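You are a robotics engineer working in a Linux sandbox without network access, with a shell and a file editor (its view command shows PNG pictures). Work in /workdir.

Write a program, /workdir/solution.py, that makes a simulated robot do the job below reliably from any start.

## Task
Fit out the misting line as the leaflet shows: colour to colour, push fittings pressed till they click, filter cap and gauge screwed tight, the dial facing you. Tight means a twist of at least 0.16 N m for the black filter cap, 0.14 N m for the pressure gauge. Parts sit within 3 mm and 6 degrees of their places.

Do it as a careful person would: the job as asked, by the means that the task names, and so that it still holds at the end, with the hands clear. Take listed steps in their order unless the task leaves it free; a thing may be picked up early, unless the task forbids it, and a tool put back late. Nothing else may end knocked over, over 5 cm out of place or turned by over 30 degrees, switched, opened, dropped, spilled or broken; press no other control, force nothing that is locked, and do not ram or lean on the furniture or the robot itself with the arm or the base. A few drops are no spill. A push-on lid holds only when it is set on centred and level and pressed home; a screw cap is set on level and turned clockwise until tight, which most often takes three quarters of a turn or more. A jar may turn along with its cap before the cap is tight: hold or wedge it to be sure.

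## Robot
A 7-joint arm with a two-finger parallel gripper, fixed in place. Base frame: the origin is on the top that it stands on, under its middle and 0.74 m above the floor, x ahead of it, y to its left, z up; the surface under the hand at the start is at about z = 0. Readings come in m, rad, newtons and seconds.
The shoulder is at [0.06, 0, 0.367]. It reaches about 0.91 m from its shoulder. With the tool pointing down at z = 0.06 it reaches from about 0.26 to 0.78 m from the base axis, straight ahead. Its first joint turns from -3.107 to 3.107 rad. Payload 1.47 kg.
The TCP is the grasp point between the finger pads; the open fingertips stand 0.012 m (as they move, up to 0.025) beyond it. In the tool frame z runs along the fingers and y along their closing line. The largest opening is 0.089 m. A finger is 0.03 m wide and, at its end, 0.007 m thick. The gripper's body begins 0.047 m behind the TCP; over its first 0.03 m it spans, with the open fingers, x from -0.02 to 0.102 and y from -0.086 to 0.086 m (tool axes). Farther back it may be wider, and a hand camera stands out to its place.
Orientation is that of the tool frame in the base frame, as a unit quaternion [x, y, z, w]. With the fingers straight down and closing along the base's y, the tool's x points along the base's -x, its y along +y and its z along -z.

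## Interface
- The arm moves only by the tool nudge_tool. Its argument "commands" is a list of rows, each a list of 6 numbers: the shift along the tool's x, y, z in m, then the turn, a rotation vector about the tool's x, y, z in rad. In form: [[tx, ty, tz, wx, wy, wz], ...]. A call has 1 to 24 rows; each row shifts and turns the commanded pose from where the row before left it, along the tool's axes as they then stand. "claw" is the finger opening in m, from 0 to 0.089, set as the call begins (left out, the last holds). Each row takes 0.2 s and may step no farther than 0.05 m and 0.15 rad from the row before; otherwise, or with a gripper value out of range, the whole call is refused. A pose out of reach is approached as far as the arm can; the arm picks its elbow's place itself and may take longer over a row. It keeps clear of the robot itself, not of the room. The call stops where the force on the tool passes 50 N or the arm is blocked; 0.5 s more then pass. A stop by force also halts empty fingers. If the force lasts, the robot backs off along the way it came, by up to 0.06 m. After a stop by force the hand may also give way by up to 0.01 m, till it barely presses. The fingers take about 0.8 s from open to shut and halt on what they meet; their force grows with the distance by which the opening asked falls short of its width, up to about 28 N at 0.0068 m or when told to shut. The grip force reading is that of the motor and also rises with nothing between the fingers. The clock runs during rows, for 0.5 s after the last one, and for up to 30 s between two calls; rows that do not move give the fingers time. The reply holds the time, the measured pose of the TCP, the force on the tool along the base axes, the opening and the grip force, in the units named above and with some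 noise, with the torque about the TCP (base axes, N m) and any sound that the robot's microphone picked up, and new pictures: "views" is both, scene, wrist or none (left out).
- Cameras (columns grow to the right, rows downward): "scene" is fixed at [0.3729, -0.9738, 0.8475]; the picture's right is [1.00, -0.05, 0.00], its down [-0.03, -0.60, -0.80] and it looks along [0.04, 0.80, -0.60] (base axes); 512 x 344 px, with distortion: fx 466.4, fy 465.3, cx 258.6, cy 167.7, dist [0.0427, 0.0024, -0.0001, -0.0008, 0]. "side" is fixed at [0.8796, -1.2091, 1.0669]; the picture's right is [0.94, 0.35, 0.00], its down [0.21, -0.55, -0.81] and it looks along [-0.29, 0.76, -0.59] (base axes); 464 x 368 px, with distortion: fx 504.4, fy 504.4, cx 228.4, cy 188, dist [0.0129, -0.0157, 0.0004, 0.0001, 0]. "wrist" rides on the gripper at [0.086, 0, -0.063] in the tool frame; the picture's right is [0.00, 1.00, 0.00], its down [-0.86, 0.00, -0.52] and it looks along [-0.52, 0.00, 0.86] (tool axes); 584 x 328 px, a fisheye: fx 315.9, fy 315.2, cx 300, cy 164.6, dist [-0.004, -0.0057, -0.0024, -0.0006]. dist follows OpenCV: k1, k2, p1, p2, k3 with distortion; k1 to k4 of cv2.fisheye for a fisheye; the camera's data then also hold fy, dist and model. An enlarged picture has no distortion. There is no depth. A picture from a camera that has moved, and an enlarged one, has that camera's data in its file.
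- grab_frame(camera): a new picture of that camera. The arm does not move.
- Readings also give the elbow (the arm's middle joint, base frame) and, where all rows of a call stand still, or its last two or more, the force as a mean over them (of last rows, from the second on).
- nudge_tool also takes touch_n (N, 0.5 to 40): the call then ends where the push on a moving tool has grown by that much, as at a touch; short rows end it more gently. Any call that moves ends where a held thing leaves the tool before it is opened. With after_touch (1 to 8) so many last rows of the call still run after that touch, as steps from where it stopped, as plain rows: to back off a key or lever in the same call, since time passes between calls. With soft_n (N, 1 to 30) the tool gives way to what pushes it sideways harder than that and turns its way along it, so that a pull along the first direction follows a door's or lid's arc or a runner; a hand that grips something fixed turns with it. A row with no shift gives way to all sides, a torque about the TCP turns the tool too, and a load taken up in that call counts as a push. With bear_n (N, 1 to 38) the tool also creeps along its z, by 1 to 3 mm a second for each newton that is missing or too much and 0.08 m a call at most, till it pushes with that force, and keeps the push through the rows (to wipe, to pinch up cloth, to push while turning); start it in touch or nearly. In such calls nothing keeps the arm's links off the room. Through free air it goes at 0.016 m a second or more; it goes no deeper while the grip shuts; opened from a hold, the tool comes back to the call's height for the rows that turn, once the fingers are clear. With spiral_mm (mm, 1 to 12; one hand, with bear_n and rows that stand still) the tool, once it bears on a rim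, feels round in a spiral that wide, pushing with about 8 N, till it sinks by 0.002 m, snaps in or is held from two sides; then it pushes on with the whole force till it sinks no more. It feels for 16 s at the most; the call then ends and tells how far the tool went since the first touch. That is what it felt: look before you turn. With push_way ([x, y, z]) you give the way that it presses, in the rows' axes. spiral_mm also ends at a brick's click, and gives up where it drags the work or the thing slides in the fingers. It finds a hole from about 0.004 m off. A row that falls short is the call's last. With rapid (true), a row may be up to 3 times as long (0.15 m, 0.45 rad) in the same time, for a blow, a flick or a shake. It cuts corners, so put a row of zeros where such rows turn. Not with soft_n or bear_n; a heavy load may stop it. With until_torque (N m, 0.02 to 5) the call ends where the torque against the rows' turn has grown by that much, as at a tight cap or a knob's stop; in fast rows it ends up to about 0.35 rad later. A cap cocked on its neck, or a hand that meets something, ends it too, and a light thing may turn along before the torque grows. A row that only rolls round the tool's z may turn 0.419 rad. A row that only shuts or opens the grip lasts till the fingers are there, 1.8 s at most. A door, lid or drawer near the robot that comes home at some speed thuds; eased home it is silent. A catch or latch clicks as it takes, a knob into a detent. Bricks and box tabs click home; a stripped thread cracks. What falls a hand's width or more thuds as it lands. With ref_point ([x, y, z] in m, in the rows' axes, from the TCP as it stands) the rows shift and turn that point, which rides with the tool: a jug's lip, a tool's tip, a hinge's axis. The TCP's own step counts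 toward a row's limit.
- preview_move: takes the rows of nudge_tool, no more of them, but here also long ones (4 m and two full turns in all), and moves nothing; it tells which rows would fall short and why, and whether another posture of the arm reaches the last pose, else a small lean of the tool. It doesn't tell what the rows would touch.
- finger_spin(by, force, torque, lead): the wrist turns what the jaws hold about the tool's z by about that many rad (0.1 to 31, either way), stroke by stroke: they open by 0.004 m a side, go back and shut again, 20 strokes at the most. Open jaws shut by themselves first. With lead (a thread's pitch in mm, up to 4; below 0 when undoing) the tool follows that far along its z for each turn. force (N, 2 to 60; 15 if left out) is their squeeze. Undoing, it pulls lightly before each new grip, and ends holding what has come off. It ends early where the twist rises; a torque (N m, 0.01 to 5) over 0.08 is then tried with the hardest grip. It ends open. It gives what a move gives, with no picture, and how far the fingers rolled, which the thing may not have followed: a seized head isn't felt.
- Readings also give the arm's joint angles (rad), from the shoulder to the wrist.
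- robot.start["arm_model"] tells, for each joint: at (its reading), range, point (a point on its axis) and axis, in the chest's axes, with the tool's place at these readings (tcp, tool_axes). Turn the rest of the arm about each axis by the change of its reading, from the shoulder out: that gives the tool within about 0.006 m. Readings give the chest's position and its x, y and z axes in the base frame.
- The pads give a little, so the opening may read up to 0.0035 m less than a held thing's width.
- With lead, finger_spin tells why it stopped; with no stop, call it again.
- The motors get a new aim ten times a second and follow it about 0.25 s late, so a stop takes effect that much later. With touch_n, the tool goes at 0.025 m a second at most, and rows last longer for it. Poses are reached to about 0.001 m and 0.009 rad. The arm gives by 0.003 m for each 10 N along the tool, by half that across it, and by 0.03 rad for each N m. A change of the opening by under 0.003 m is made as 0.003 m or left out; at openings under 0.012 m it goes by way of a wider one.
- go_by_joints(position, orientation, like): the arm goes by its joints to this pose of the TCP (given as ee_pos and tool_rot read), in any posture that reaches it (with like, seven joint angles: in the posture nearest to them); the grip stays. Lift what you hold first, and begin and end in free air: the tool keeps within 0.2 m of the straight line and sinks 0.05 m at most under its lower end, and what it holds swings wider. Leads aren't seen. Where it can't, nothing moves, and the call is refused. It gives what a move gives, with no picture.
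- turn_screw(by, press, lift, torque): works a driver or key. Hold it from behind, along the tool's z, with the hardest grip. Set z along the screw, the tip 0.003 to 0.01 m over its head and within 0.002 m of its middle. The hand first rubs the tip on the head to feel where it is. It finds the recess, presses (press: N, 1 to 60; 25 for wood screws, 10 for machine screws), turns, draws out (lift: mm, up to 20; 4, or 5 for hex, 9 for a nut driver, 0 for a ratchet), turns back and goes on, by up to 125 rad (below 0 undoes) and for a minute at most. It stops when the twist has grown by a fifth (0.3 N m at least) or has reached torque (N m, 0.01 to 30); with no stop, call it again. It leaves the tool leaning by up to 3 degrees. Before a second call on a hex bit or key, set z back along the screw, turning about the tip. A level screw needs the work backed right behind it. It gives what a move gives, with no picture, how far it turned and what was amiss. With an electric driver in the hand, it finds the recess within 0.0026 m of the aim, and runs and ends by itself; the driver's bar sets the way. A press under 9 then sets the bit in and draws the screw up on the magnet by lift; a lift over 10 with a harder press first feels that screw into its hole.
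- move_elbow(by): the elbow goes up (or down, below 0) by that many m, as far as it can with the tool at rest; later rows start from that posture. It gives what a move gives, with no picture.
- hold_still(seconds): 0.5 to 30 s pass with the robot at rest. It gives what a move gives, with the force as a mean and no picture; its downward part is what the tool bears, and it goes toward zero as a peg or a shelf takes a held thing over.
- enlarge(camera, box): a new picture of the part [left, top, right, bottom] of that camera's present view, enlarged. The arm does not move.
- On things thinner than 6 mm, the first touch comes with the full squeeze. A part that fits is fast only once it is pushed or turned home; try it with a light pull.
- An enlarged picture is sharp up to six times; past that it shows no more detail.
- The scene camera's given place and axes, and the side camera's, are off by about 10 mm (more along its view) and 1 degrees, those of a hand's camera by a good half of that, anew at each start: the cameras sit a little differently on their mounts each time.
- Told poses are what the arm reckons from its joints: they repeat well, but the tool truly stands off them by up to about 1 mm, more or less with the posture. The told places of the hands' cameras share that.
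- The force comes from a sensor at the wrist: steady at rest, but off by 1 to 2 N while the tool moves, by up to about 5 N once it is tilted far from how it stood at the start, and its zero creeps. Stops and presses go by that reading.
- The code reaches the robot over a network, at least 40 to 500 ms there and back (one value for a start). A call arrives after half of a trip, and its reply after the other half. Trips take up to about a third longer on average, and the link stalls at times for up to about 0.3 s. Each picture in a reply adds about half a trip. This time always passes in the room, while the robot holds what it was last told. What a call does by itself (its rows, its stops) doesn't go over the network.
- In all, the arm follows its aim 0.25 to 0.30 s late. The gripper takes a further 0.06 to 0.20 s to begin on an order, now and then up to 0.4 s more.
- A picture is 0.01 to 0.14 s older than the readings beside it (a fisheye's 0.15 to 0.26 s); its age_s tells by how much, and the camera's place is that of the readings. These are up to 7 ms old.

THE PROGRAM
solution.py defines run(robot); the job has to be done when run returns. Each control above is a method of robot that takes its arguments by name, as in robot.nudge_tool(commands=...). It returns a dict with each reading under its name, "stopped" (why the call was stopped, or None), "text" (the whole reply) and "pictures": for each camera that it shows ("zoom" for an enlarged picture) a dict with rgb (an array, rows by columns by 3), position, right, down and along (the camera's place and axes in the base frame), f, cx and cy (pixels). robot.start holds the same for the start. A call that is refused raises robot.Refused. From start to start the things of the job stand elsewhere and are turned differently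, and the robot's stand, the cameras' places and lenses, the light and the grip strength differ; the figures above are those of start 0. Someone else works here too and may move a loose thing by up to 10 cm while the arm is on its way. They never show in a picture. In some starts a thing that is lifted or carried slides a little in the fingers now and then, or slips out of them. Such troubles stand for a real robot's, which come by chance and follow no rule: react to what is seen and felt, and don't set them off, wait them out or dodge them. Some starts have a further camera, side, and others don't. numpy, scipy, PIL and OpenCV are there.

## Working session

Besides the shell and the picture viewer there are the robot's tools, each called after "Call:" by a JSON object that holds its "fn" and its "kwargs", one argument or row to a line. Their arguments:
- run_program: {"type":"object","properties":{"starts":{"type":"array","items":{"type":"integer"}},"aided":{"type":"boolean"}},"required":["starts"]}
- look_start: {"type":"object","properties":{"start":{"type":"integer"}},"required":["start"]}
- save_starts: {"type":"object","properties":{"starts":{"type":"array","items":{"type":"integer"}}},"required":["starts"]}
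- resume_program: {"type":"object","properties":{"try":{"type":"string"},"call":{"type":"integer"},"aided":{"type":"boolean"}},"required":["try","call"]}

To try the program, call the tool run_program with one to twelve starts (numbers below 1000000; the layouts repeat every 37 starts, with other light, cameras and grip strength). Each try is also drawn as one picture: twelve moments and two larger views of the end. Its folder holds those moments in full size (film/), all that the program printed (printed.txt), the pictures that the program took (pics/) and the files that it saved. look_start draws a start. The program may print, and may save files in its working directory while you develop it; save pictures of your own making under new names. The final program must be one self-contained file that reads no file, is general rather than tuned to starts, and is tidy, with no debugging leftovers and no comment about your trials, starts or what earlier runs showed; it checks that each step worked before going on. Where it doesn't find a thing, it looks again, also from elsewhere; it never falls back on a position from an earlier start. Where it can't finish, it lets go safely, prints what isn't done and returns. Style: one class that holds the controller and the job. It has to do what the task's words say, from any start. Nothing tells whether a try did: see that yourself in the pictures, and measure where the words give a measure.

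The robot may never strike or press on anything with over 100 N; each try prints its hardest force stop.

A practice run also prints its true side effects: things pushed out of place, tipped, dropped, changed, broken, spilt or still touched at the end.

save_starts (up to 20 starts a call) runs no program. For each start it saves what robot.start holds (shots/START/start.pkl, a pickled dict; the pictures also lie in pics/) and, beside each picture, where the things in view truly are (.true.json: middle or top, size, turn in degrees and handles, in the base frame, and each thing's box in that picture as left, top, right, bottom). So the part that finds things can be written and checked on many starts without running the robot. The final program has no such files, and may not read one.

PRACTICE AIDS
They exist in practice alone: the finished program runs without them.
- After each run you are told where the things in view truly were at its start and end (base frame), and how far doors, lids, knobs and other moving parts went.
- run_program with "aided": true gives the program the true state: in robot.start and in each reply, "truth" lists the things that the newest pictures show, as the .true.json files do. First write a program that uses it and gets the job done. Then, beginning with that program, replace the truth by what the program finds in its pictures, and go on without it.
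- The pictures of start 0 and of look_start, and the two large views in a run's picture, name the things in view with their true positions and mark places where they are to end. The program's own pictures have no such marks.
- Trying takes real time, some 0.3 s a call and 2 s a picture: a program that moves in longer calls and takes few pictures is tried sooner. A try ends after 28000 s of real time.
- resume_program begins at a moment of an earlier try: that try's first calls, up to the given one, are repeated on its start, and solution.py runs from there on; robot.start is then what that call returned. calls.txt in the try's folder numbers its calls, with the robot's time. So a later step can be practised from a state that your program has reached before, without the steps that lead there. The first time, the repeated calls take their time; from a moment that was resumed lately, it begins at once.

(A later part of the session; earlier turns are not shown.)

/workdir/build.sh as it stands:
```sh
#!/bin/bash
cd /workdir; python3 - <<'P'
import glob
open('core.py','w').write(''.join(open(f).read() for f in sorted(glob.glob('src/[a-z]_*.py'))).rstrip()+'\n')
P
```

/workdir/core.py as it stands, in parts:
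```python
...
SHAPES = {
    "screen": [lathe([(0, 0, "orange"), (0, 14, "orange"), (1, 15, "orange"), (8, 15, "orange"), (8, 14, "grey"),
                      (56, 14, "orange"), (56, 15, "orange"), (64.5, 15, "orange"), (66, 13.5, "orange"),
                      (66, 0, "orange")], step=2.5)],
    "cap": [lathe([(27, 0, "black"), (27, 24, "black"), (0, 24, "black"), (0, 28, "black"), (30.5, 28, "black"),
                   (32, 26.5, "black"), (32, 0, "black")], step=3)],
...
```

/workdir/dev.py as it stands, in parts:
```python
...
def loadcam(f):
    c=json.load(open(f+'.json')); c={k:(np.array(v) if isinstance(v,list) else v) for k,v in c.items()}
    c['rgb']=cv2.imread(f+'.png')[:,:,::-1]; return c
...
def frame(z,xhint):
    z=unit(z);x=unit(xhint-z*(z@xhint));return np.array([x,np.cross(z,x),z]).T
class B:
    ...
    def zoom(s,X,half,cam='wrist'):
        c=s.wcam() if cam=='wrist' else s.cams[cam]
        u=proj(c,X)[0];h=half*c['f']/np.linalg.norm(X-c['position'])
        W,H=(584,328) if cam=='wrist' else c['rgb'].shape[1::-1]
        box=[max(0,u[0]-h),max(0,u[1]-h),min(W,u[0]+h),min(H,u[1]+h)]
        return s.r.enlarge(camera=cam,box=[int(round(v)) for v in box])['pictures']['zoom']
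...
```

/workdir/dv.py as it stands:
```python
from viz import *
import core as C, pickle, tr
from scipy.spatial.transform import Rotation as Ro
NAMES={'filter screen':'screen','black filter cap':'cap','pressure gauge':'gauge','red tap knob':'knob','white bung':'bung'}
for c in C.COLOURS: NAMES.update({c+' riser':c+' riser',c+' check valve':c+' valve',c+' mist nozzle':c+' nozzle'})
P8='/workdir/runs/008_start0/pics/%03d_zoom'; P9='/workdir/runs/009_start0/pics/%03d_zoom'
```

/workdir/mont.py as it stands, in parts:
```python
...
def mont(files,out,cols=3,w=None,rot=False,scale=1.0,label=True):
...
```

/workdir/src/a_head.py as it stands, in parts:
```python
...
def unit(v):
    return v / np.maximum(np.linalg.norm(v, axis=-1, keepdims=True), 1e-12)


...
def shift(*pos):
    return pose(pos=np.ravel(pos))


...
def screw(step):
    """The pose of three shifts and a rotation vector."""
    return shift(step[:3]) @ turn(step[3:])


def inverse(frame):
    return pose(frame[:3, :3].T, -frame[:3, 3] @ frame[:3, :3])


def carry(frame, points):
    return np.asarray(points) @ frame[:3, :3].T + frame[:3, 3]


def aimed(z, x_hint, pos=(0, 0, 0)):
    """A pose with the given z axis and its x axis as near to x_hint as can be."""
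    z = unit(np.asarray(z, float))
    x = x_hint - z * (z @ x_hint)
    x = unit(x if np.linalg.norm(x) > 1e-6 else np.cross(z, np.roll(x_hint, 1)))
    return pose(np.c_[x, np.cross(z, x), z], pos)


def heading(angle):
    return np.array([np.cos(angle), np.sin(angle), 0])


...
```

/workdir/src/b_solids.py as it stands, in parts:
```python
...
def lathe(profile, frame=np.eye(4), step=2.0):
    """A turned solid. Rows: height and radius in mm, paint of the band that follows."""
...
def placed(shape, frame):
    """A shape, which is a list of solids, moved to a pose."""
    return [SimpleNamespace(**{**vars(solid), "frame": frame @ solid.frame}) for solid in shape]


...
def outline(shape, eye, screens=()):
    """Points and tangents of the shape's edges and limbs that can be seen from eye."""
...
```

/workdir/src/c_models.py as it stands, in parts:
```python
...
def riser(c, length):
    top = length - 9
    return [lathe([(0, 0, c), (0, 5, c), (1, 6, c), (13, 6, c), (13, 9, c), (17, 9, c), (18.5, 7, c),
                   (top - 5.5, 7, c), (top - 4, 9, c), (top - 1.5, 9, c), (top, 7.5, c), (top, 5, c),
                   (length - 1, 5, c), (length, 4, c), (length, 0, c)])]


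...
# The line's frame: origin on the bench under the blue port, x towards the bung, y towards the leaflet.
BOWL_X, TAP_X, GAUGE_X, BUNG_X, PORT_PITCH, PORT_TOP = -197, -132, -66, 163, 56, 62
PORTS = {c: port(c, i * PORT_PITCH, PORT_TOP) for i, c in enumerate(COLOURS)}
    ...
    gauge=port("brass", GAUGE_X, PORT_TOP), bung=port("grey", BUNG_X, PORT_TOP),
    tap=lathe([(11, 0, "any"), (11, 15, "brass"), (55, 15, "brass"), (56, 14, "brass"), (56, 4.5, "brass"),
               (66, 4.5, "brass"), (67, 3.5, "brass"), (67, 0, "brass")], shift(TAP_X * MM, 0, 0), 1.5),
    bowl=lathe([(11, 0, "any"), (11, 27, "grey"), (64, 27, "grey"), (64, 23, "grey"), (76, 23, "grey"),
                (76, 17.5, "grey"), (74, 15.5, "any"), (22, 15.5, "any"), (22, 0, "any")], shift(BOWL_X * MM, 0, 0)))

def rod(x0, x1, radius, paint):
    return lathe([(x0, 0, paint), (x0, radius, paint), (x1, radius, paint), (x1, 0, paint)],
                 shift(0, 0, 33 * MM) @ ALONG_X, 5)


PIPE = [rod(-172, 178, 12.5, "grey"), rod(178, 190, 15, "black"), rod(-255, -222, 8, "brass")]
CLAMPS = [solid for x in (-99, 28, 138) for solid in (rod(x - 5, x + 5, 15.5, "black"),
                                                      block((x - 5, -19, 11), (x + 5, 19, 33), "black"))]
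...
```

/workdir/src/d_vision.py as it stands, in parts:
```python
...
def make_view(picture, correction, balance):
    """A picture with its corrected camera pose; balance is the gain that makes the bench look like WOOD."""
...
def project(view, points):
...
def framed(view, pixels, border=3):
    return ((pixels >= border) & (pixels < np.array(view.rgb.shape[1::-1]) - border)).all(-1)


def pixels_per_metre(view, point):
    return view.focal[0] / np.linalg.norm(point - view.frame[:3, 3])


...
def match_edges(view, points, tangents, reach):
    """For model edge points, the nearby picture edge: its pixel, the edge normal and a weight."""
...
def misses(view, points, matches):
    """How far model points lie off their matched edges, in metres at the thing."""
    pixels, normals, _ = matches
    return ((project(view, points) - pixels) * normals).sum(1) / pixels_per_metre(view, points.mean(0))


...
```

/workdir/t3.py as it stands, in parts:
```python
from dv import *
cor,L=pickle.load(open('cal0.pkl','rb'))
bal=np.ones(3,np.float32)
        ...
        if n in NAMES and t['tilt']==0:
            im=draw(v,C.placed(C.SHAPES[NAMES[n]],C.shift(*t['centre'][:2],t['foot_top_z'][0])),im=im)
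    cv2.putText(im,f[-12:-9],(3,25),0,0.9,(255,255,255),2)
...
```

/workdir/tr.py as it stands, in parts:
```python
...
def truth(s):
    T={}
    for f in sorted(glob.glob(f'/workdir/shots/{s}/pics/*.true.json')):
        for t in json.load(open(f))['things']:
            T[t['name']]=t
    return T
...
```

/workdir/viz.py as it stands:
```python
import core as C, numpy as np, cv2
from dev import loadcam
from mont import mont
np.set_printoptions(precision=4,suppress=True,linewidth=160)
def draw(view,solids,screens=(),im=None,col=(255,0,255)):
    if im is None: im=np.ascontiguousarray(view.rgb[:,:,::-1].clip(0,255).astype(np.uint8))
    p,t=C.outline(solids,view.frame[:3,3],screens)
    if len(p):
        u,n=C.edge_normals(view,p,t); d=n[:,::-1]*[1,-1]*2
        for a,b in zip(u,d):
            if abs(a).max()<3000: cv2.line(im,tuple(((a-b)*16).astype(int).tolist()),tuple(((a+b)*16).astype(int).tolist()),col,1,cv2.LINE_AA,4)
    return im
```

View /workdir/v/a.png

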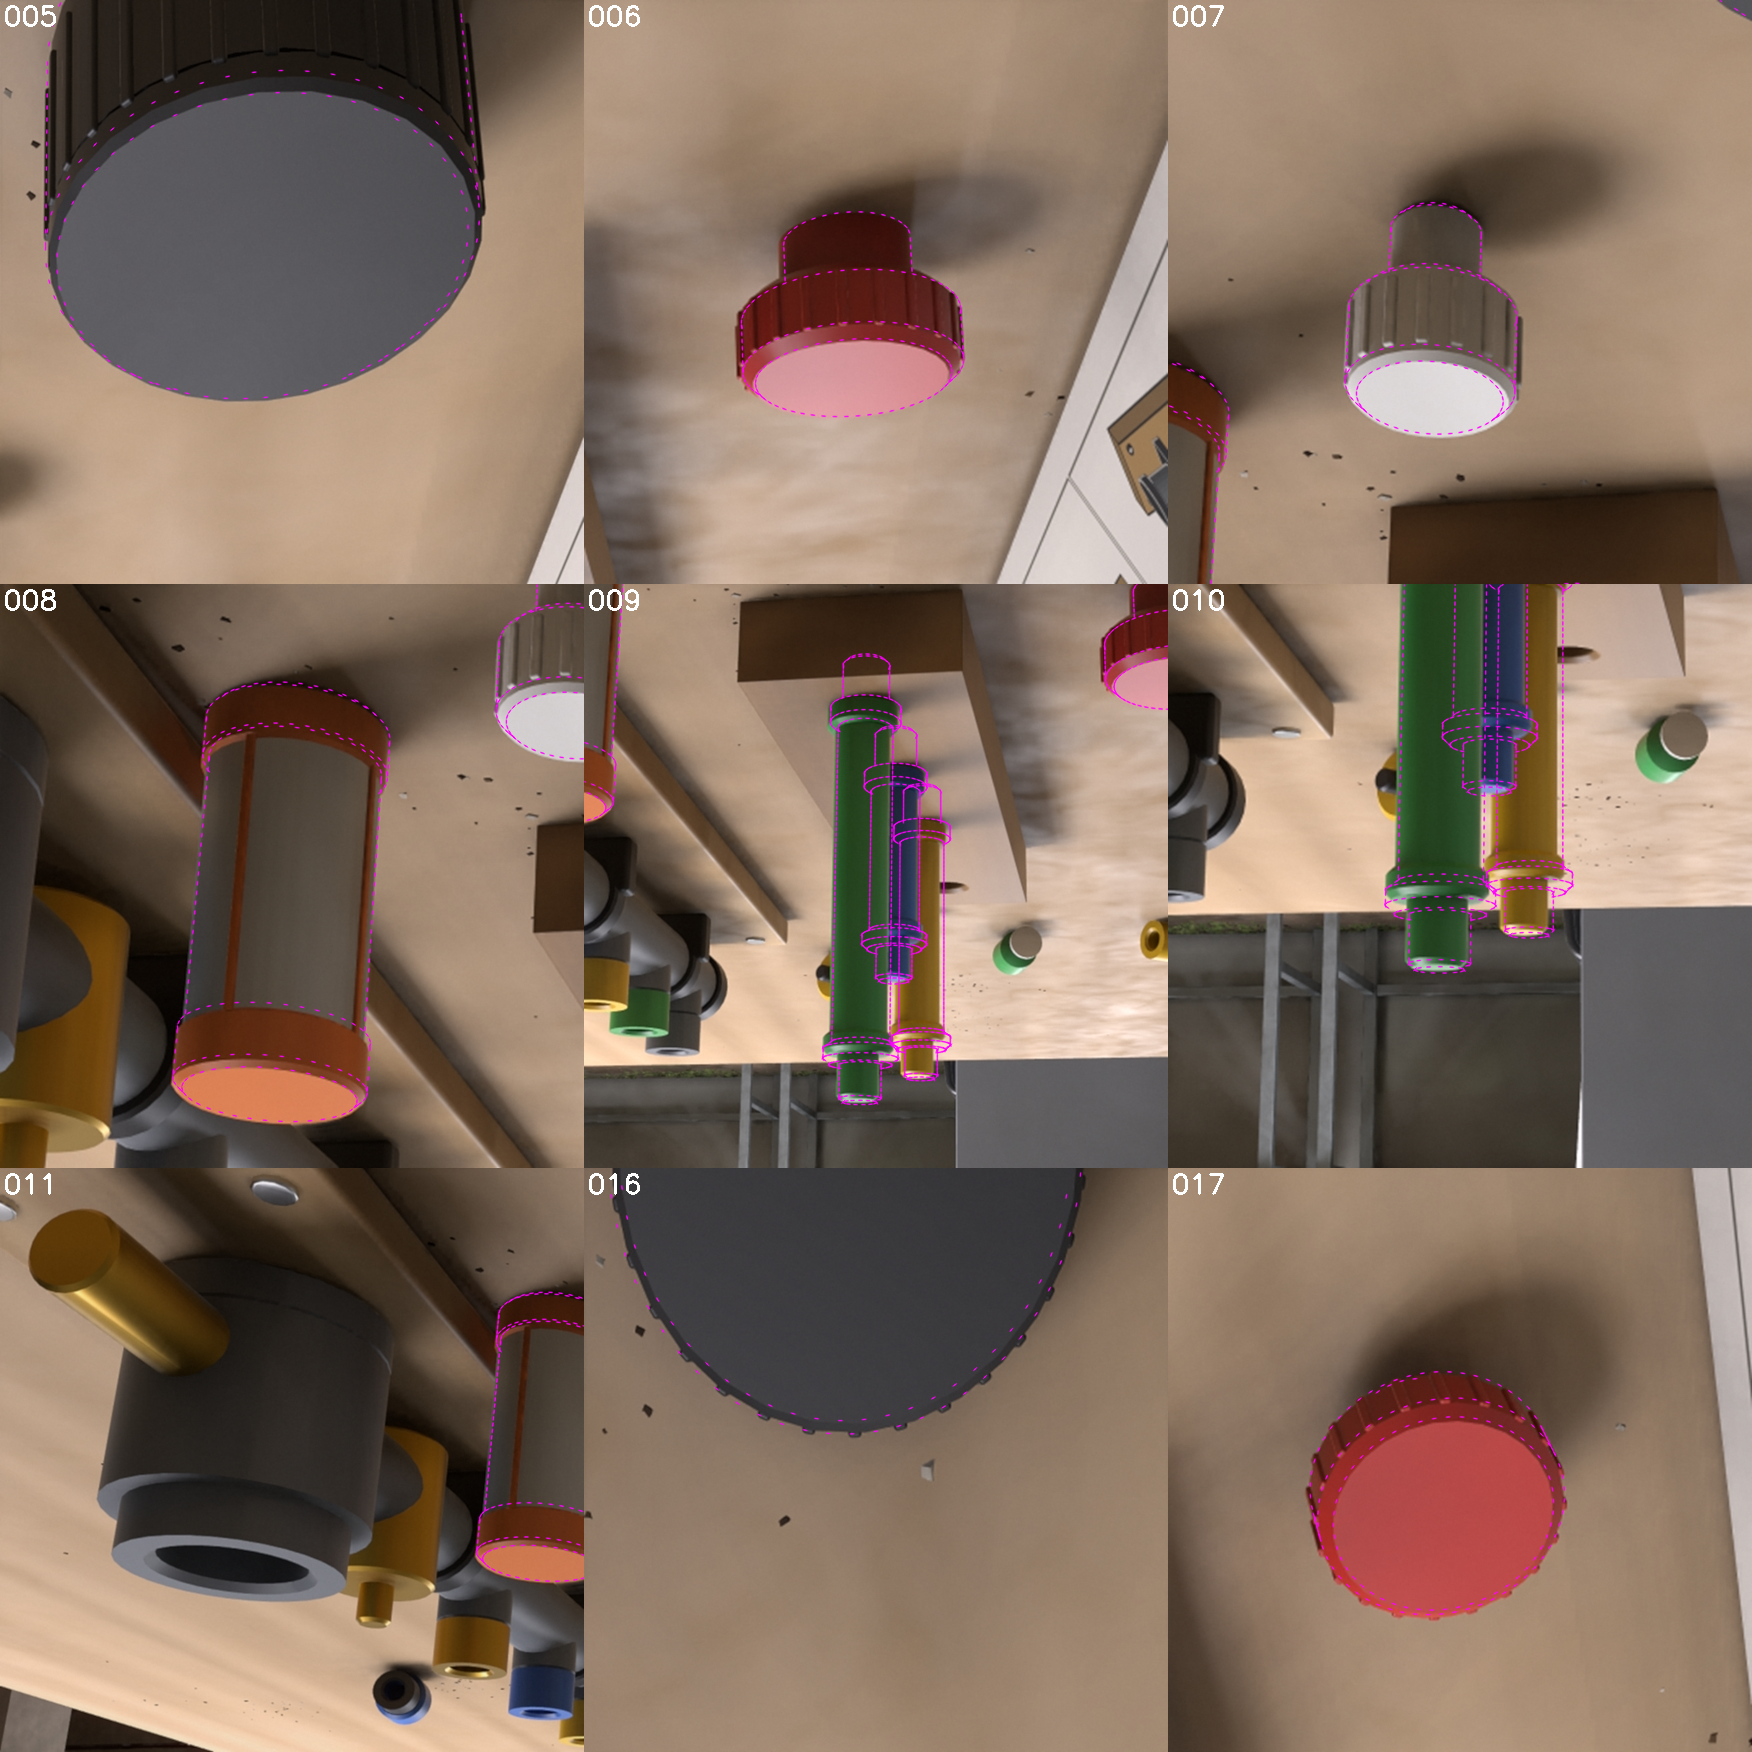

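```bash
cd /workdir && cat >> dv.py <<'E'
def lying(t,sign=1,off=0):
    h=t['size'][2]; ax=C.heading(np.radians(t['yaw']+off))*sign
    f=C.aimed(ax,C.UP,t['centre'])@C.shift(0,0,-h/2)
    return f
E
cat > t4.py <<'E'
from dv import *
cor,L=pickle.load(open('cal0.pkl','rb'))
bal=np.ones(3,np.float32)
T=tr.truth(0)
ims=[]
for f in [P8%i for i in (33,38,39,44,45,50)]+[P9%i for i in (36,37,38,27,28,29)]:
    v=C.make_view(loadcam(f),cor,bal); im=None
    for n,t in T.items():
        if n in NAMES and t['tilt']==0:
            im=draw(v,C.placed(C.SHAPES[NAMES[n]],C.shift(*t['centre'][:2],t['foot_top_z'][0])),im=im)
        elif n in NAMES:
            fr=lying(t)
            if 'gauge' in n: fr=C.aimed(fr[:3,2],np.cross(C.UP,fr[:3,2]),fr[:3,3])
            im=draw(v,C.placed(C.SHAPES[NAMES[n]],fr),im=im)
    cv2.putText(im,f[-8:-5],(3,25),0,0.9,(255,255,255),2)
    ims.append(im)
mont(ims,'v/a.png',4,scale=0.8)
E
time python3 t4.py
```

```text
real	0m1.064s
user	0m1.210s
sys	0m0.064s
```

View /workdir/v/a.png

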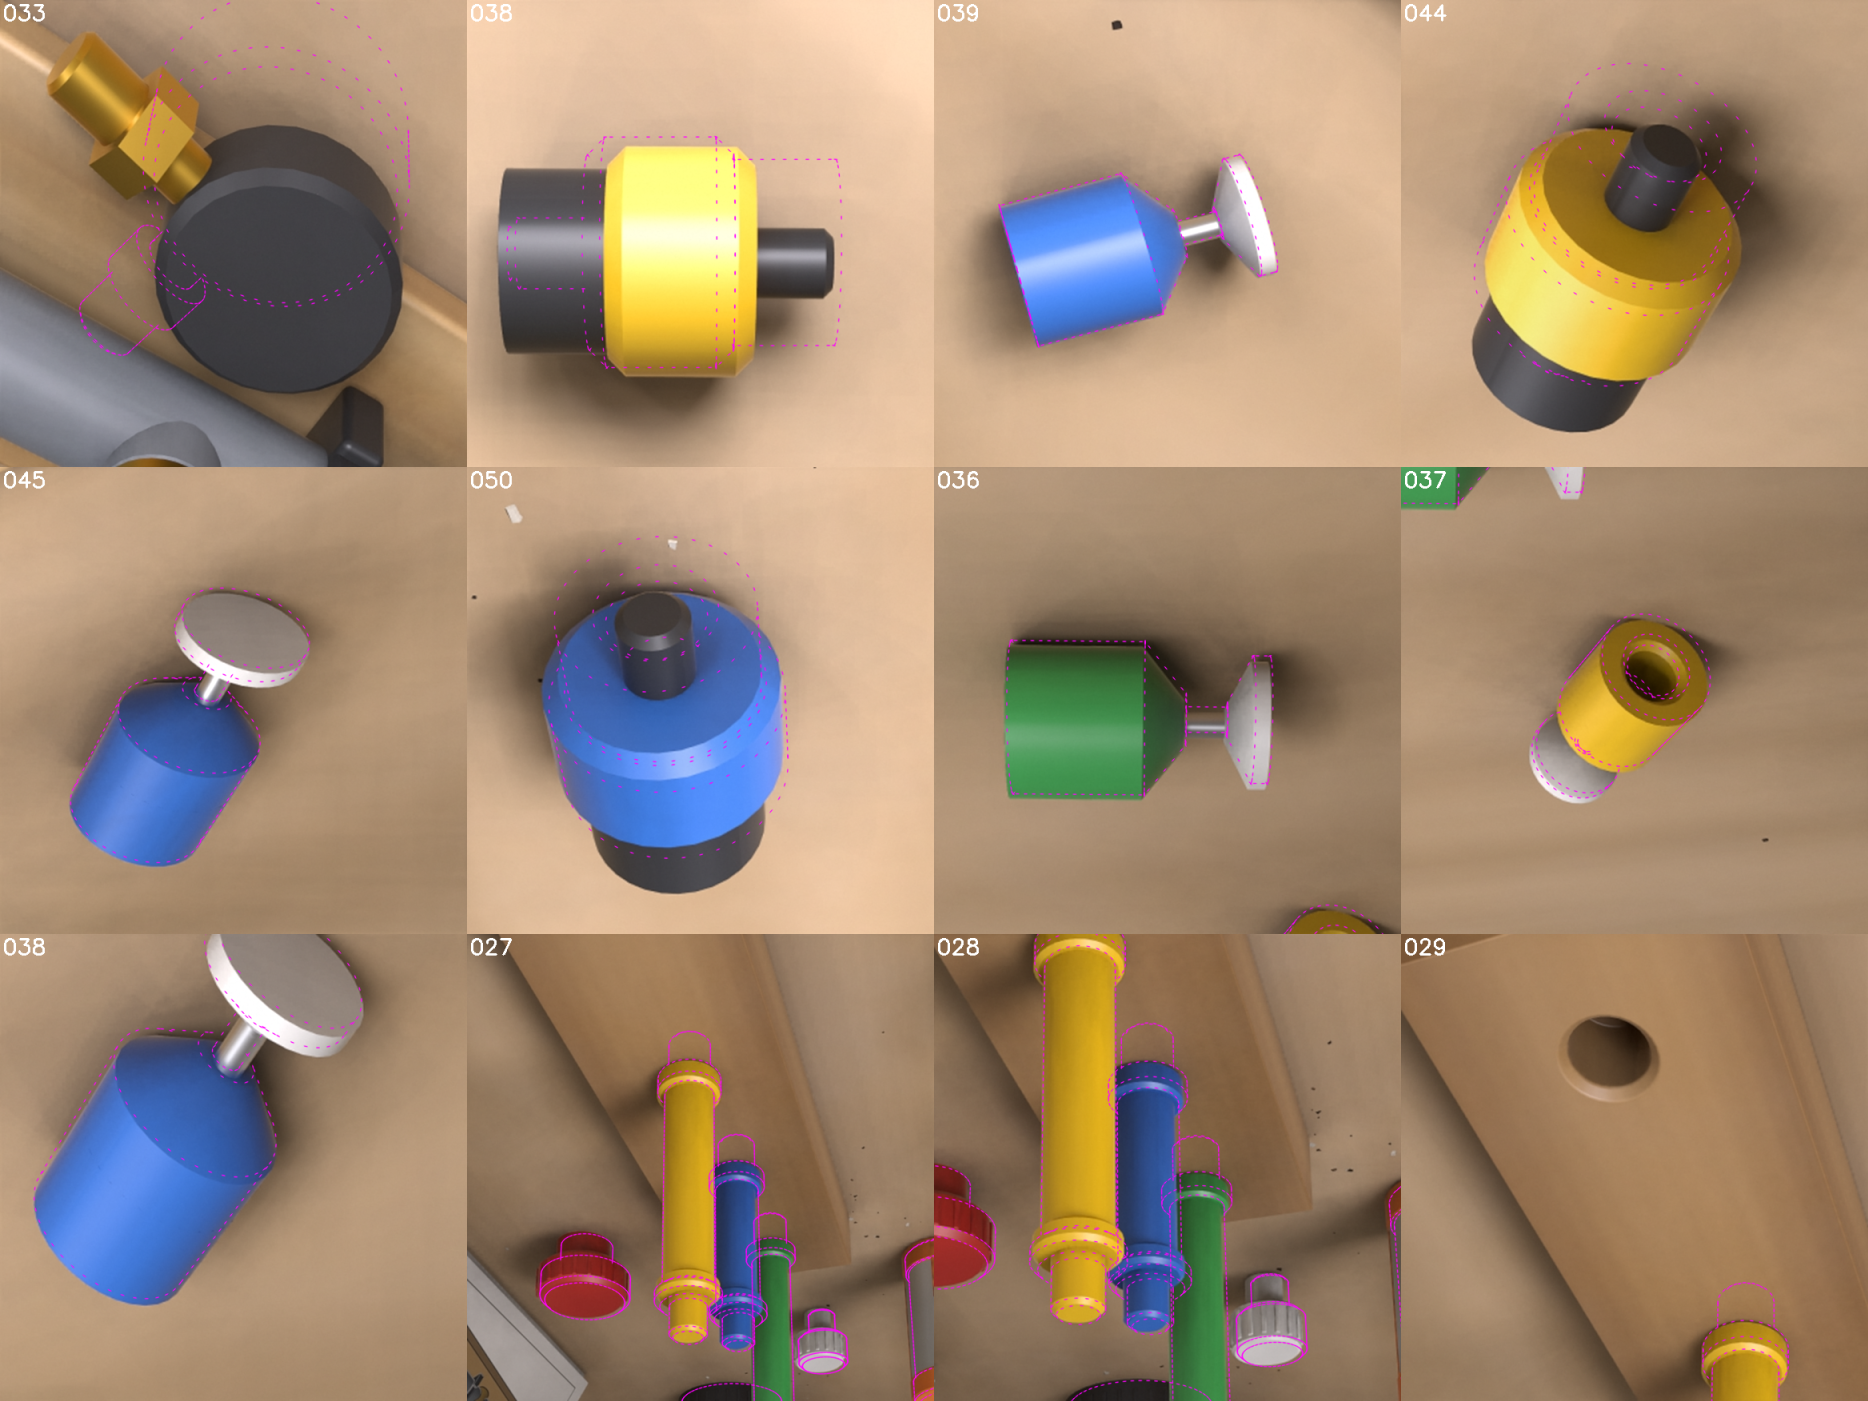

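```bash
cd /workdir && python3 - <<'E'
import re
s=open('src/c_models.py').read()
s=s.replace("-197, -132, -66, 163, 56, 62","-195, -130, -65, 160, 55, 65")
s=s.replace('''(55, 15, "brass"), (56, 14, "brass"), (56, 4.5, "brass"),
               (66, 4.5, "brass"), (67, 3.5, "brass"), (67, 0, "brass")''','''(58, 15, "brass"), (59, 14, "brass"), (59, 4, "brass"),
               (68, 4, "brass"), (69, 3, "brass"), (69, 0, "brass")''')
s=s.replace('''(64, 27, "grey"), (64, 23, "grey"), (76, 23, "grey"),
                (76, 17.5, "grey"), (74, 15.5, "any")''','''(61, 27, "grey"), (61, 23, "grey"), (73, 23, "grey"),
                (73, 17.5, "grey"), (71, 15.5, "any")''')
s=s.replace("(-99, 28, 138)","(-97.5, 27.5, 135)").replace("rod(-172, 178, 12.5","rod(-172, 175, 12.5").replace("rod(178, 190, 15","rod(175, 187, 15")
s=s.replace('''(top - 5.5, 7, c), (top - 4, 9, c), (top - 1.5, 9, c), (top, 7.5, c), (top, 5, c),''','''(top - 7, 7, c), (top - 5.5, 8.7, c), (top - 2.7, 8.7, c), (top - 1, 7, c), (top - 1, 5, c),''')
open('src/c_models.py','w').write(s)
E
./build.sh; cat > t5.py <<'E'
from dv import *
cor,L=pickle.load(open('cal0.pkl','rb'))
bal=np.ones(3,np.float32)
ims=[]
for f in [P8%i for i in [4,6,7,13,15,16,21,23,24,29,30,31]]+[P9%i for i in (11,20,21,22)]:
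    v=C.make_view(loadcam(f),cor,bal)
    ims.append(draw(v,C.placed(C.LINE,L)))
mont(ims,'v/a.png',4,scale=0.8)
E
python3 t5.py
```

```text
(no output)
```

View /workdir/v/a.png

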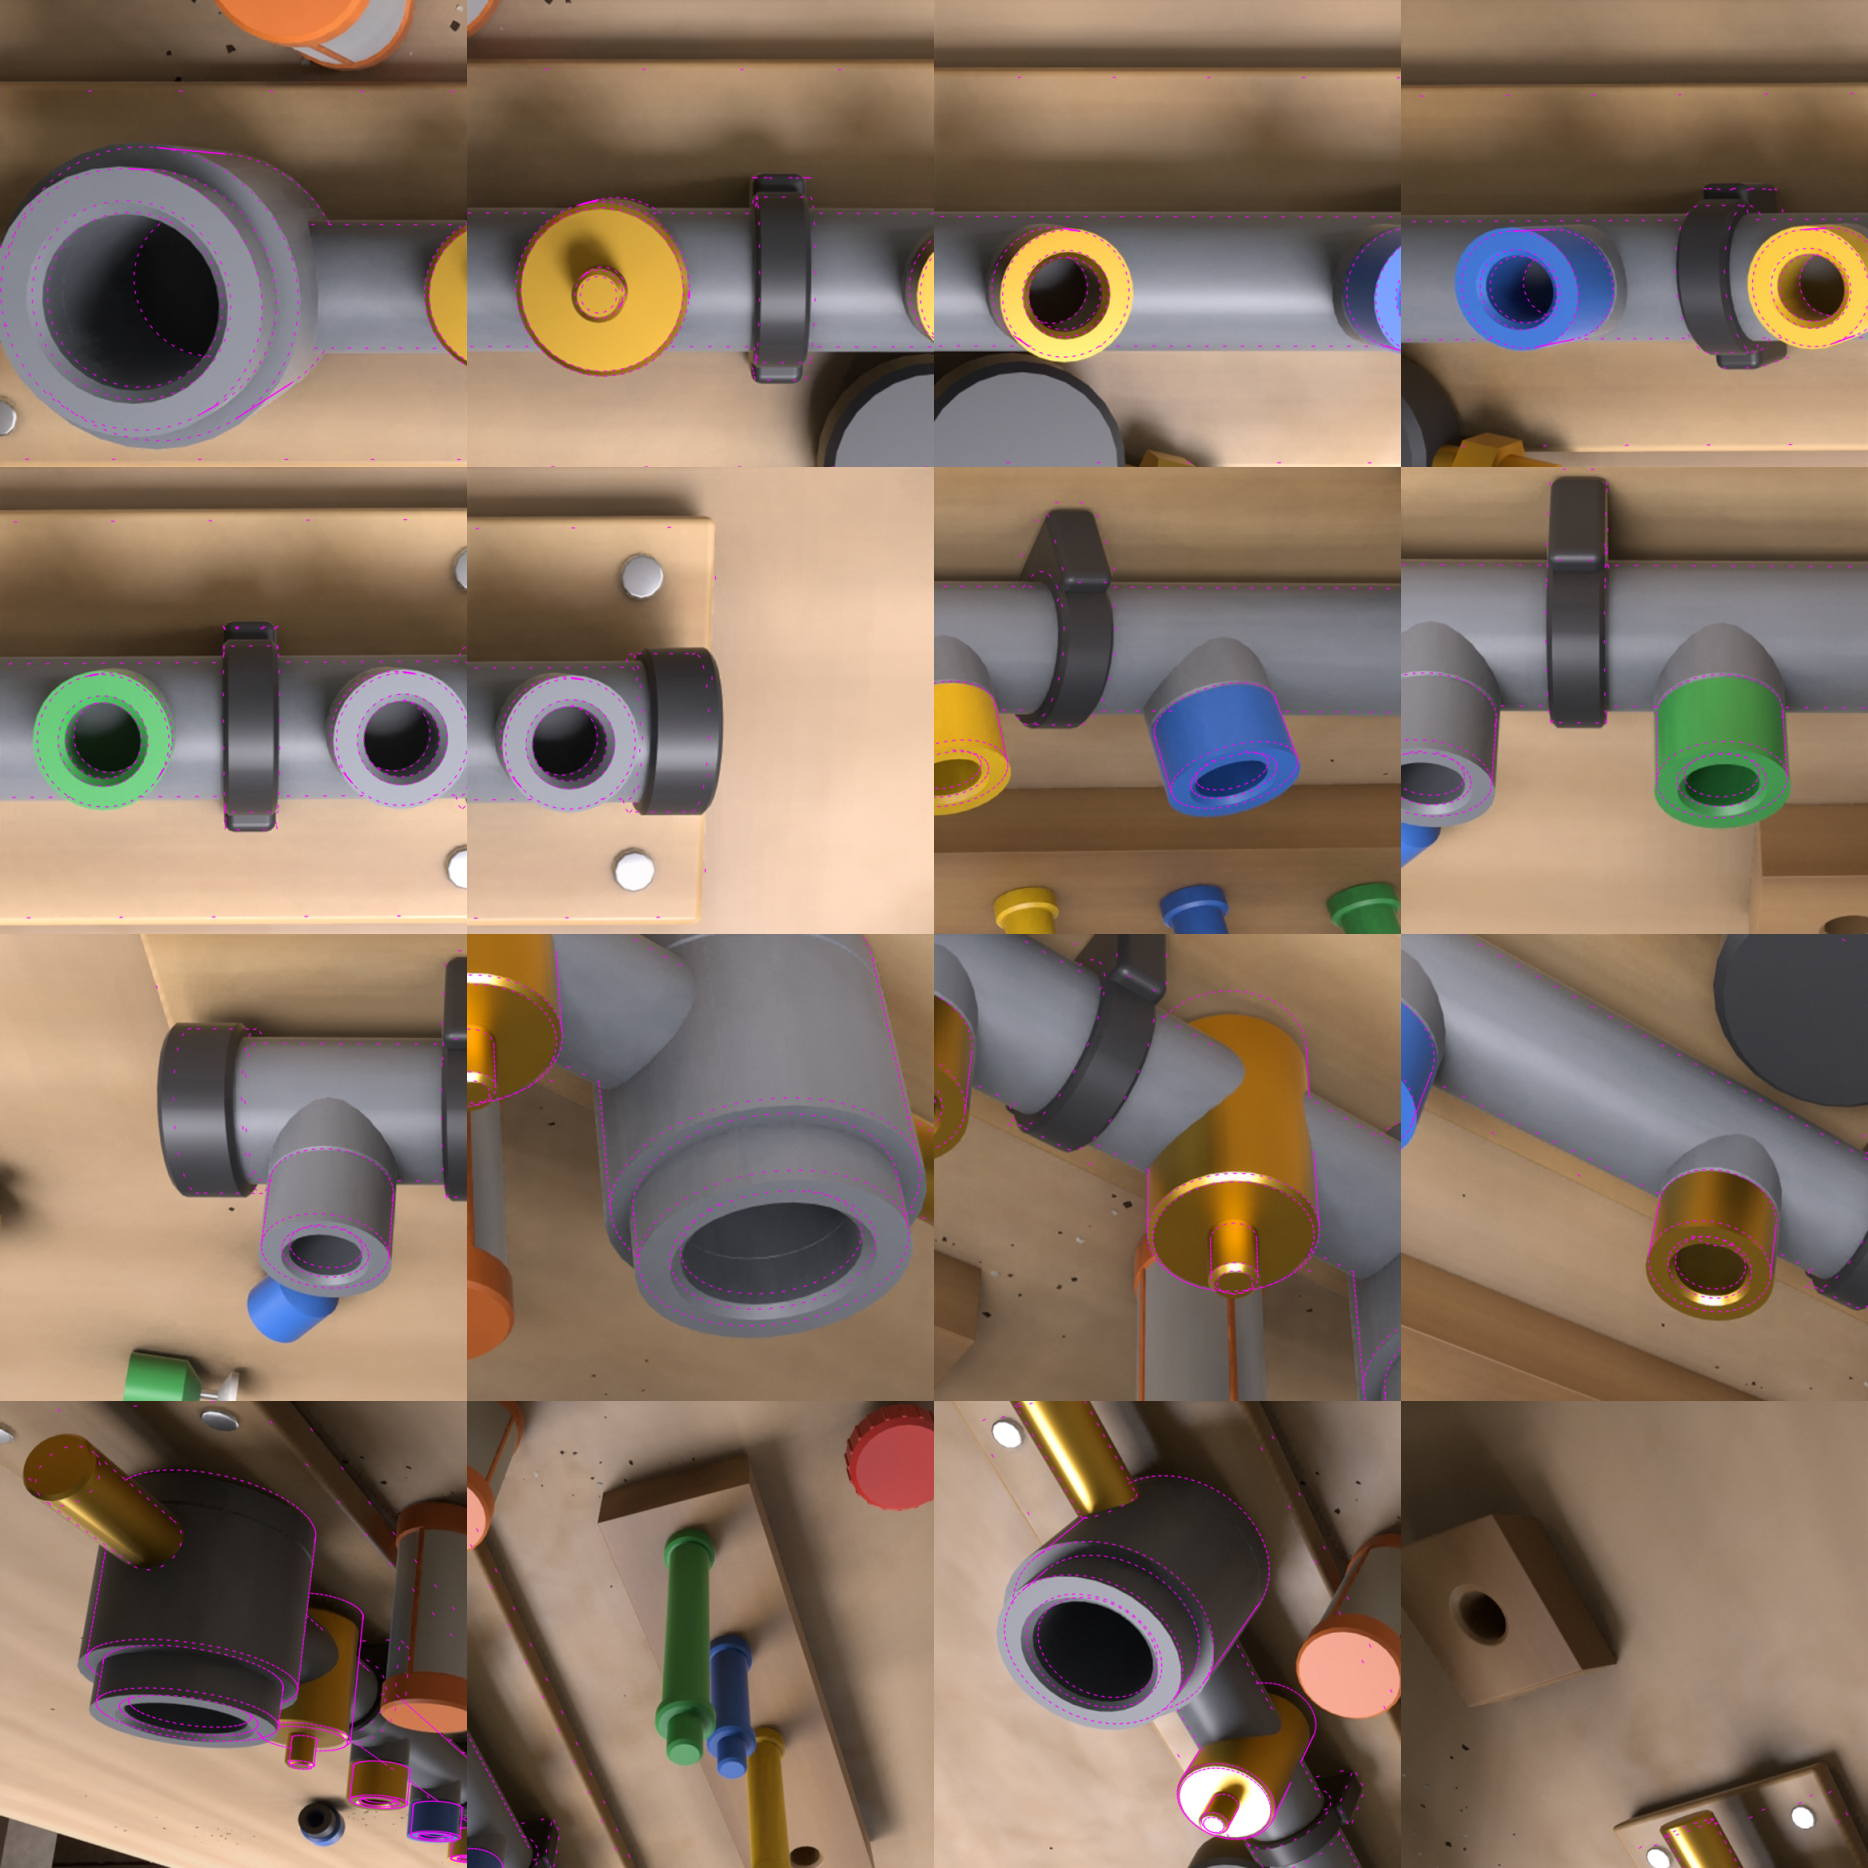

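```bash
cd /workdir && cat > bun.py <<'E'
from dv import *
import copy,glob
from types import SimpleNamespace as NS
MM=1e-3
def rebuild(s,sec):
    n=C.lathe([(z/MM,r/MM,'any') for z,r in sec],s.frame,s.step/MM); return n
def bundle(objs,views,cor,reaches,fix=lambda k:1.0):
    # objs: list of NS(name,key,shape,frame,spread)
    P={};idx={}
    def reg(k,v,sd): 
        if k not in P: P[k]=[len(P),v,v,sd]
        return k
    for j in range(6): reg(('cor',j),0,[.003,.003,.003,.01,.01,.01][j])
    for o in objs:
        for j in range(6):
            if o.spread[j]: reg((o.name,'pose',j),0,o.spread[j])
        o.keys=[]
        for si,s in enumerate(o.shape):
            if s.section is None: o.keys.append(None);continue
            kk=o.key[si] if isinstance(o.key,list) else (o.key,si)
            o.keys.append([(reg((kk,'z',round(z/MM,2)),z,fix((kk,'z',round(z/MM,2)))*MM),reg((kk,'r',round(r/MM,2)),r,fix((kk,'r',round(r/MM,2)))*MM if r>0 else 1e-7)) for z,r in s.section])
    for vi,v in enumerate(views):
        for j in range(3): reg(('view',v.group,j),0,0.0003)
    N=len(P);x=np.array([p[1] for p in P.values()],float);x0=x.copy();sd=np.array([p[3] for p in P.values()])
    I=lambda k:P[k][0]
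    def opose(o,x):
        st=np.array([x[I((o.name,'pose',j))] if o.spread[j] else 0 for j in range(6)])
        ax=C.shift(o.frame[:3,3]); return ax@C.screw(st)@C.inverse(ax)@o.frame
    def vpose(v,x): return C.shift([x[I(('view',v.group,j))] for j in range(3)])@v.told@cor@C.screw(x[:6])
    for reach in reaches:
        for o in objs:
            o.now=[s if k is None else rebuild(s,[(x[I(a)],x[I(b)]) for a,b in k]) for s,k in zip(o.shape,o.keys)]
            o.pl=C.placed(o.now,opose(o,x))
        allS=[s for o in objs for s in o.pl]
        H=np.diag(1/sd**2);g=(x-x0)/sd**2;tot=0;cnt=0
        for v in views:
            v.frame=vpose(v,x)
            for o in objs:
                for s,s0,k in zip(o.pl,o.now,o.keys):
                    if k is None: continue
                    if not C.framed(v,C.project(v,C.carry(s.frame,s.middle)),-300): continue
                    p,t=C.outline([s],v.frame[:3,3],allS)
                    m=C.framed(v,C.project(v,p))&((p-v.frame[:3,3])@v.frame[:3,2]>0.03); p,t=p[m],t[m]
                    if len(p)<5: continue
                    ppm=C.pixels_per_metre(v,p.mean(0))
                    if ppm<3500: continue
                    M=C.match_edges(v,p,t,reach*MM)
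                    loc=C.carry(C.inverse(s.frame),p);zr=np.c_[loc[:,2],np.hypot(loc[:,0],loc[:,1])];out=C.unit(loc*[1,1,0])
                    a,b=s.section[:-1],s.section[1:];d=b-a
                    tt=np.clip(((zr[:,None]-a)*d).sum(2)/(d*d).sum(1),0,1);si=np.linalg.norm(a+tt[...,None]*d-zr[:,None],axis=2).argmin(1);tt=tt[np.arange(len(p)),si][:,None]
                    def f(x):
                        sec=np.array([(x[I(a)],x[I(b)]) for a,b in k]);q=sec[si]*(1-tt)+sec[si+1]*tt
                        v.frame=vpose(v,x)
                        return C.misses(v,C.carry(opose(o,x)@s0.frame,out*q[:,1:]+C.UP*q[:,:1]),M)
                    ids=sorted(set(list(range(6))+[I(a) for ab in k for a in ab]+[I((o.name,'pose',j)) for j in range(6) if o.spread[j]]+[I(('view',v.group,j)) for j in range(3)]))
                    r=f(x);J=[]
                    for i in ids: y=x.copy();y[i]+=1e-6;J.append((f(y)-r)/1e-6)
                    v.frame=vpose(v,x)
                    J=np.array(J).T;w=M[2]/(1+(r/(reach*MM))**2)**2/(0.4*MM)**2
                    H[np.ix_(ids,ids)]+=J.T@(J*w[:,None]);g[ids]+=J.T@(w*r);tot+=(w*r*r).sum();cnt+=w.sum()
        x=x-np.linalg.solve(H,g);print(reach,np.sqrt(tot/cnt)/MM)
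    S=np.sqrt(np.diag(np.linalg.inv(H)))
    for v in views: v.frame=vpose(v,x)
    for o in objs: o.fit=opose(o,x)
    G={}
    for k,p in P.items():
        if p[3]>1e-6: G.setdefault(k[:2],[]).append((k[-1],x[p[0]]/MM,S[p[0]]/MM))
    for k,l in G.items():
        if k[0]=='view' : continue
        print(k,' '.join('%s:%.2f%s'%(a,b,'?' if c>.3 else '') for a,b,c in sorted(l)))
    print('view shifts',np.array([x[p[0]] for k,p in P.items() if k[0]=='view']).reshape(-1,3).std(0)/MM)
    return cor@C.screw(x[:6])
def setup():
    cor,L=pickle.load(open('cal0.pkl','rb'));T=tr.truth(0)
    views=[]
    for f in sorted(glob.glob('runs/008_start0/pics/*zoom.png'))[:-5]+sorted(glob.glob('runs/009_start0/pics/*zoom.png')):
        v=C.make_view(loadcam(f[:-4]),cor,np.ones(3,np.float32));v.group=tuple(np.round(v.told[:3,3],3));v.name=f[5:8]+f[-12:-9];views.append(v)
    keys=['port']*3+['gport','port','tap','bowl']+['pipe','end','inlet']+['c%d'%i for i in range(len(C.LINE)-10)]
    objs=[NS(name='line',key=keys,shape=C.LINE,frame=L,spread=[.002,.002,0,0,0,.01])]
    for n,t in T.items():
        if n not in NAMES: continue
        k=NAMES[n]
        if t['tilt']==0: fr=C.shift(*t['centre'][:2],t['foot_top_z'][0]);sp=[.0004,.0004,0,0,0,0]
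        else: fr=lying(t,-1 if 'valve' in k else 1,90 if k=='gauge' else 0);sp=[.0005,.0005,0,0,0,.02]
        if k=='gauge': fr=C.aimed(fr[:3,2],np.cross(C.UP,fr[:3,2]),fr[:3,3]);sp[2]=.001
        if 'riser' in k: sp[3]=sp[4]=.01
        objs.append(NS(name=k,key=k if 'riser' in k else k.split()[-1],shape=C.SHAPES[k],frame=fr,spread=sp))
    return objs,views,cor
if __name__=='__main__':
    objs,views,cor=setup()
    fixed={(('cap',0),'z',32),(('knob',0),'z',25),(('bung',0),'z',26),(('screen',0),'z',66)}
    cor=bundle(objs,views,cor,[1.2,1,.8,.6,.5,.4,.3,.25,.2],lambda k:1e-4 if k in fixed or k[1:]==('z',0) else 1)
    pickle.dump((cor,objs[0].fit),open('cal1.pkl','wb'));print(cor,objs[0].fit)
    allS=[s for o in objs for s in o.pl]
    ims=[draw(v,allS) for v in views if v.name in('008033','008038','008050','008029','008023','009028','009010','009037','009005')]
    mont(ims,'v/a.png',3)
E
time python3 bun.py
```

```text
1.2 0.5188276644480164
1 0.3291881281342843
0.8 0.2358927974317758
0.6 0.1742445888789709
0.5 0.1404995835730471
0.4 0.11603310899786559
0.3 0.09528736151566462
0.25 0.08395334586602342
0.2 0.07305699940632769
('cor', 0) 0:-1.16
('cor', 1) 1:-0.91
('cor', 2) 2:-0.18
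('cor', 3) 3:-2.33?
('cor', 4) 4:4.87?
('cor', 5) 5:0.09
('line', 'pose') 0:-0.11 1:0.22 5:0.84?
('port', 'z') 51.0:51.11 52.0:51.27 63.8:64.92 65.0:66.15
('port', 'r') 6.3:6.32 7.5:7.53 11.0:11.49
('gport', 'z') 51.0:51.16 52.0:51.45? 63.8:64.81 65.0:66.14
('gport', 'r') 6.3:6.36 7.5:7.53 11.0:11.49
('tap', 'z') 11.0:11.27? 58.0:56.92 59.0:57.96 68.0:67.92 69.0:68.97
('tap', 'r') 3.0:3.50 4.0:4.47 14.0:13.97 15.0:14.95
('bowl', 'z') 11.0:11.88 22.0:21.96? 61.0:62.92 71.0:72.89 73.0:74.72
('bowl', 'r') 15.5:15.48 17.5:17.48 23.0:23.56 27.0:27.96
('pipe', 'z') -172.0:-172.00? 175.0:175.00?
('pipe', 'r') 12.5:13.67
('end', 'z') 175.0:175.94 187.0:188.83
('end', 'r') 15.0:15.89
('inlet', 'z') -255.0:-255.32? -222.0:-222.01?
('inlet', 'r') 8.0:8.22
('c0', 'z') -102.5:-102.08 -92.5:-91.81
('c0', 'r') 15.5:15.75
('c2', 'z') 22.5:23.32 32.5:31.71
('c2', 'r') 15.5:15.98
('c4', 'z') 130.0:129.96 140.0:139.95
('c4', 'r') 15.5:16.05
('screen', 'pose') 0:0.48 1:-0.35
(('screen', 0), 'r') 13.5:14.01 14.0:14.17 15.0:14.97
(('screen', 0), 'z') 1.0:0.87 8.0:9.19 56.0:56.72 64.5:64.93
('cap', 'pose') 0:-0.09 1:0.37
(('cap', 0), 'z') 27.0:27.00? 30.5:30.99
(('cap', 0), 'r') 24.0:24.00? 26.5:26.91 28.0:27.95
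('gauge', 'pose') 0:0.07 1:0.17 2:-0.48? 5:-4.46?
(('gauge', 0), 'r') 5.0:5.61? 6.0:6.45? 8.0:8.01?
(('gauge', 0), 'z') 1.0:0.41 12.0:12.02? 20.0:19.97? 27.0:27.00?
(('gauge', 1), 'z') -10.0:-10.00? 8.0:7.60? 10.0:9.95?
(('gauge', 1), 'r') 19.0:19.00? 20.0:20.23? 22.0:21.97
('knob', 'pose') 0:0.46 1:-0.17
(('knob', 0), 'z') 1.2:1.20? 10.0:10.00? 11.0:11.00? 14.0:13.49 23.0:23.06
(('knob', 0), 'r') 4.3:4.30? 5.5:5.50? 10.5:10.94 16.0:15.95 18.0:18.21
('bung', 'pose') 0:0.50 1:0.21
(('bung', 0), 'r') 5.0:4.79 6.0:5.93 9.5:10.00 11.0:11.01
(('bung', 0), 'z') 1.0:0.85 12.0:12.31 13.5:12.94 24.5:25.00
('blue riser', 'pose') 0:0.22 1:-0.10 3:-3.39? 4:1.98?
(('blue riser', 0), 'r') 4.0:3.99 5.0:5.04 6.0:6.83 7.0:6.83 8.7:8.56 9.0:8.83
(('blue riser', 0), 'z') 1.0:-0.12? 13.0:13.25 17.0:18.45 18.5:19.02 58.0:57.64 59.5:58.65 62.3:61.60 64.0:63.09 73.0:72.54 74.0:73.60
('yellow riser', 'pose') 0:-0.07 1:-0.07 3:0.21? 4:0.20?
(('yellow riser', 0), 'r') 4.0:3.97 5.0:4.97 6.0:6.19? 7.0:7.02 8.7:8.50 9.0:8.96
(('yellow riser', 0), 'z') 1.0:-0.61? 13.0:13.68 17.0:18.59 18.5:18.97 78.0:77.78 79.5:78.69 82.3:81.66 84.0:82.56 93.0:92.64 94.0:93.69
('green riser', 'pose') 0:-0.01 1:0.13 3:-1.34? 4:-1.81?
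(('green riser', 0), 'r') 4.0:3.96 5.0:5.00 6.0:6.39 7.0:6.93 8.7:8.48 9.0:8.92
(('green riser', 0), 'z') 1.0:1.03? 13.0:13.08 17.0:18.46 18.5:19.18 98.0:97.19 99.5:98.59 102.3:101.58 104.0:103.51 113.0:112.61 114.0:113.64
('blue valve', 'pose') 0:0.50 1:0.06? 5:1.11?
(('valve', 0), 'z') 1.2:1.20? 10.0:10.00? 11.5:11.42 13.5:13.45 26.0:25.99 28.0:28.00 36.0:35.97 37.0:36.98
(('valve', 0), 'r') 3.0:3.00 4.0:3.97 5.3:5.30? 6.5:6.50? 10.5:10.47 11.0:10.98 13.0:12.99
('yellow valve', 'pose') 0:0.48 1:0.14 5:-7.20?
('green valve', 'pose') 0:0.00? 1:0.00? 5:0.00?
('blue nozzle', 'pose') 0:0.03 1:-0.34 5:-3.30?
(('nozzle', 0), 'z') 1.2:1.23 10.0:10.57? 16.0:16.02 21.0:21.07 26.0:25.93 29.0:28.94 31.0:31.02
(('nozzle', 0), 'r') 1.5:1.55 2.0:1.88 3.0:2.93 4.3:4.32 5.5:5.56 7.5:7.50 9.0:8.99
('yellow nozzle', 'pose') 0:0.62 1:0.21 5:2.10?
('green nozzle', 'pose') 0:0.02 1:-0.41 5:-6.04?
view shifts [0.1227 0.1244 0.1832]
[[ 1.     -0.0011  0.004   0.0027]
 [ 0.0011  1.     -0.0052 -0.0008]
 [-0.004   0.0052  1.      0.0007]
 [ 0.      0.      0.      1.    ]] [[ 0.7071  0.7071  0.      0.3981]
 [-0.7071  0.7071  0.      0.0022]
 [ 0.      0.      1.      0.    ]
 [ 0.      0.      0.      1.    ]]
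real	0m16.213s
user	0m18.163s
sys	0m0.962s
```

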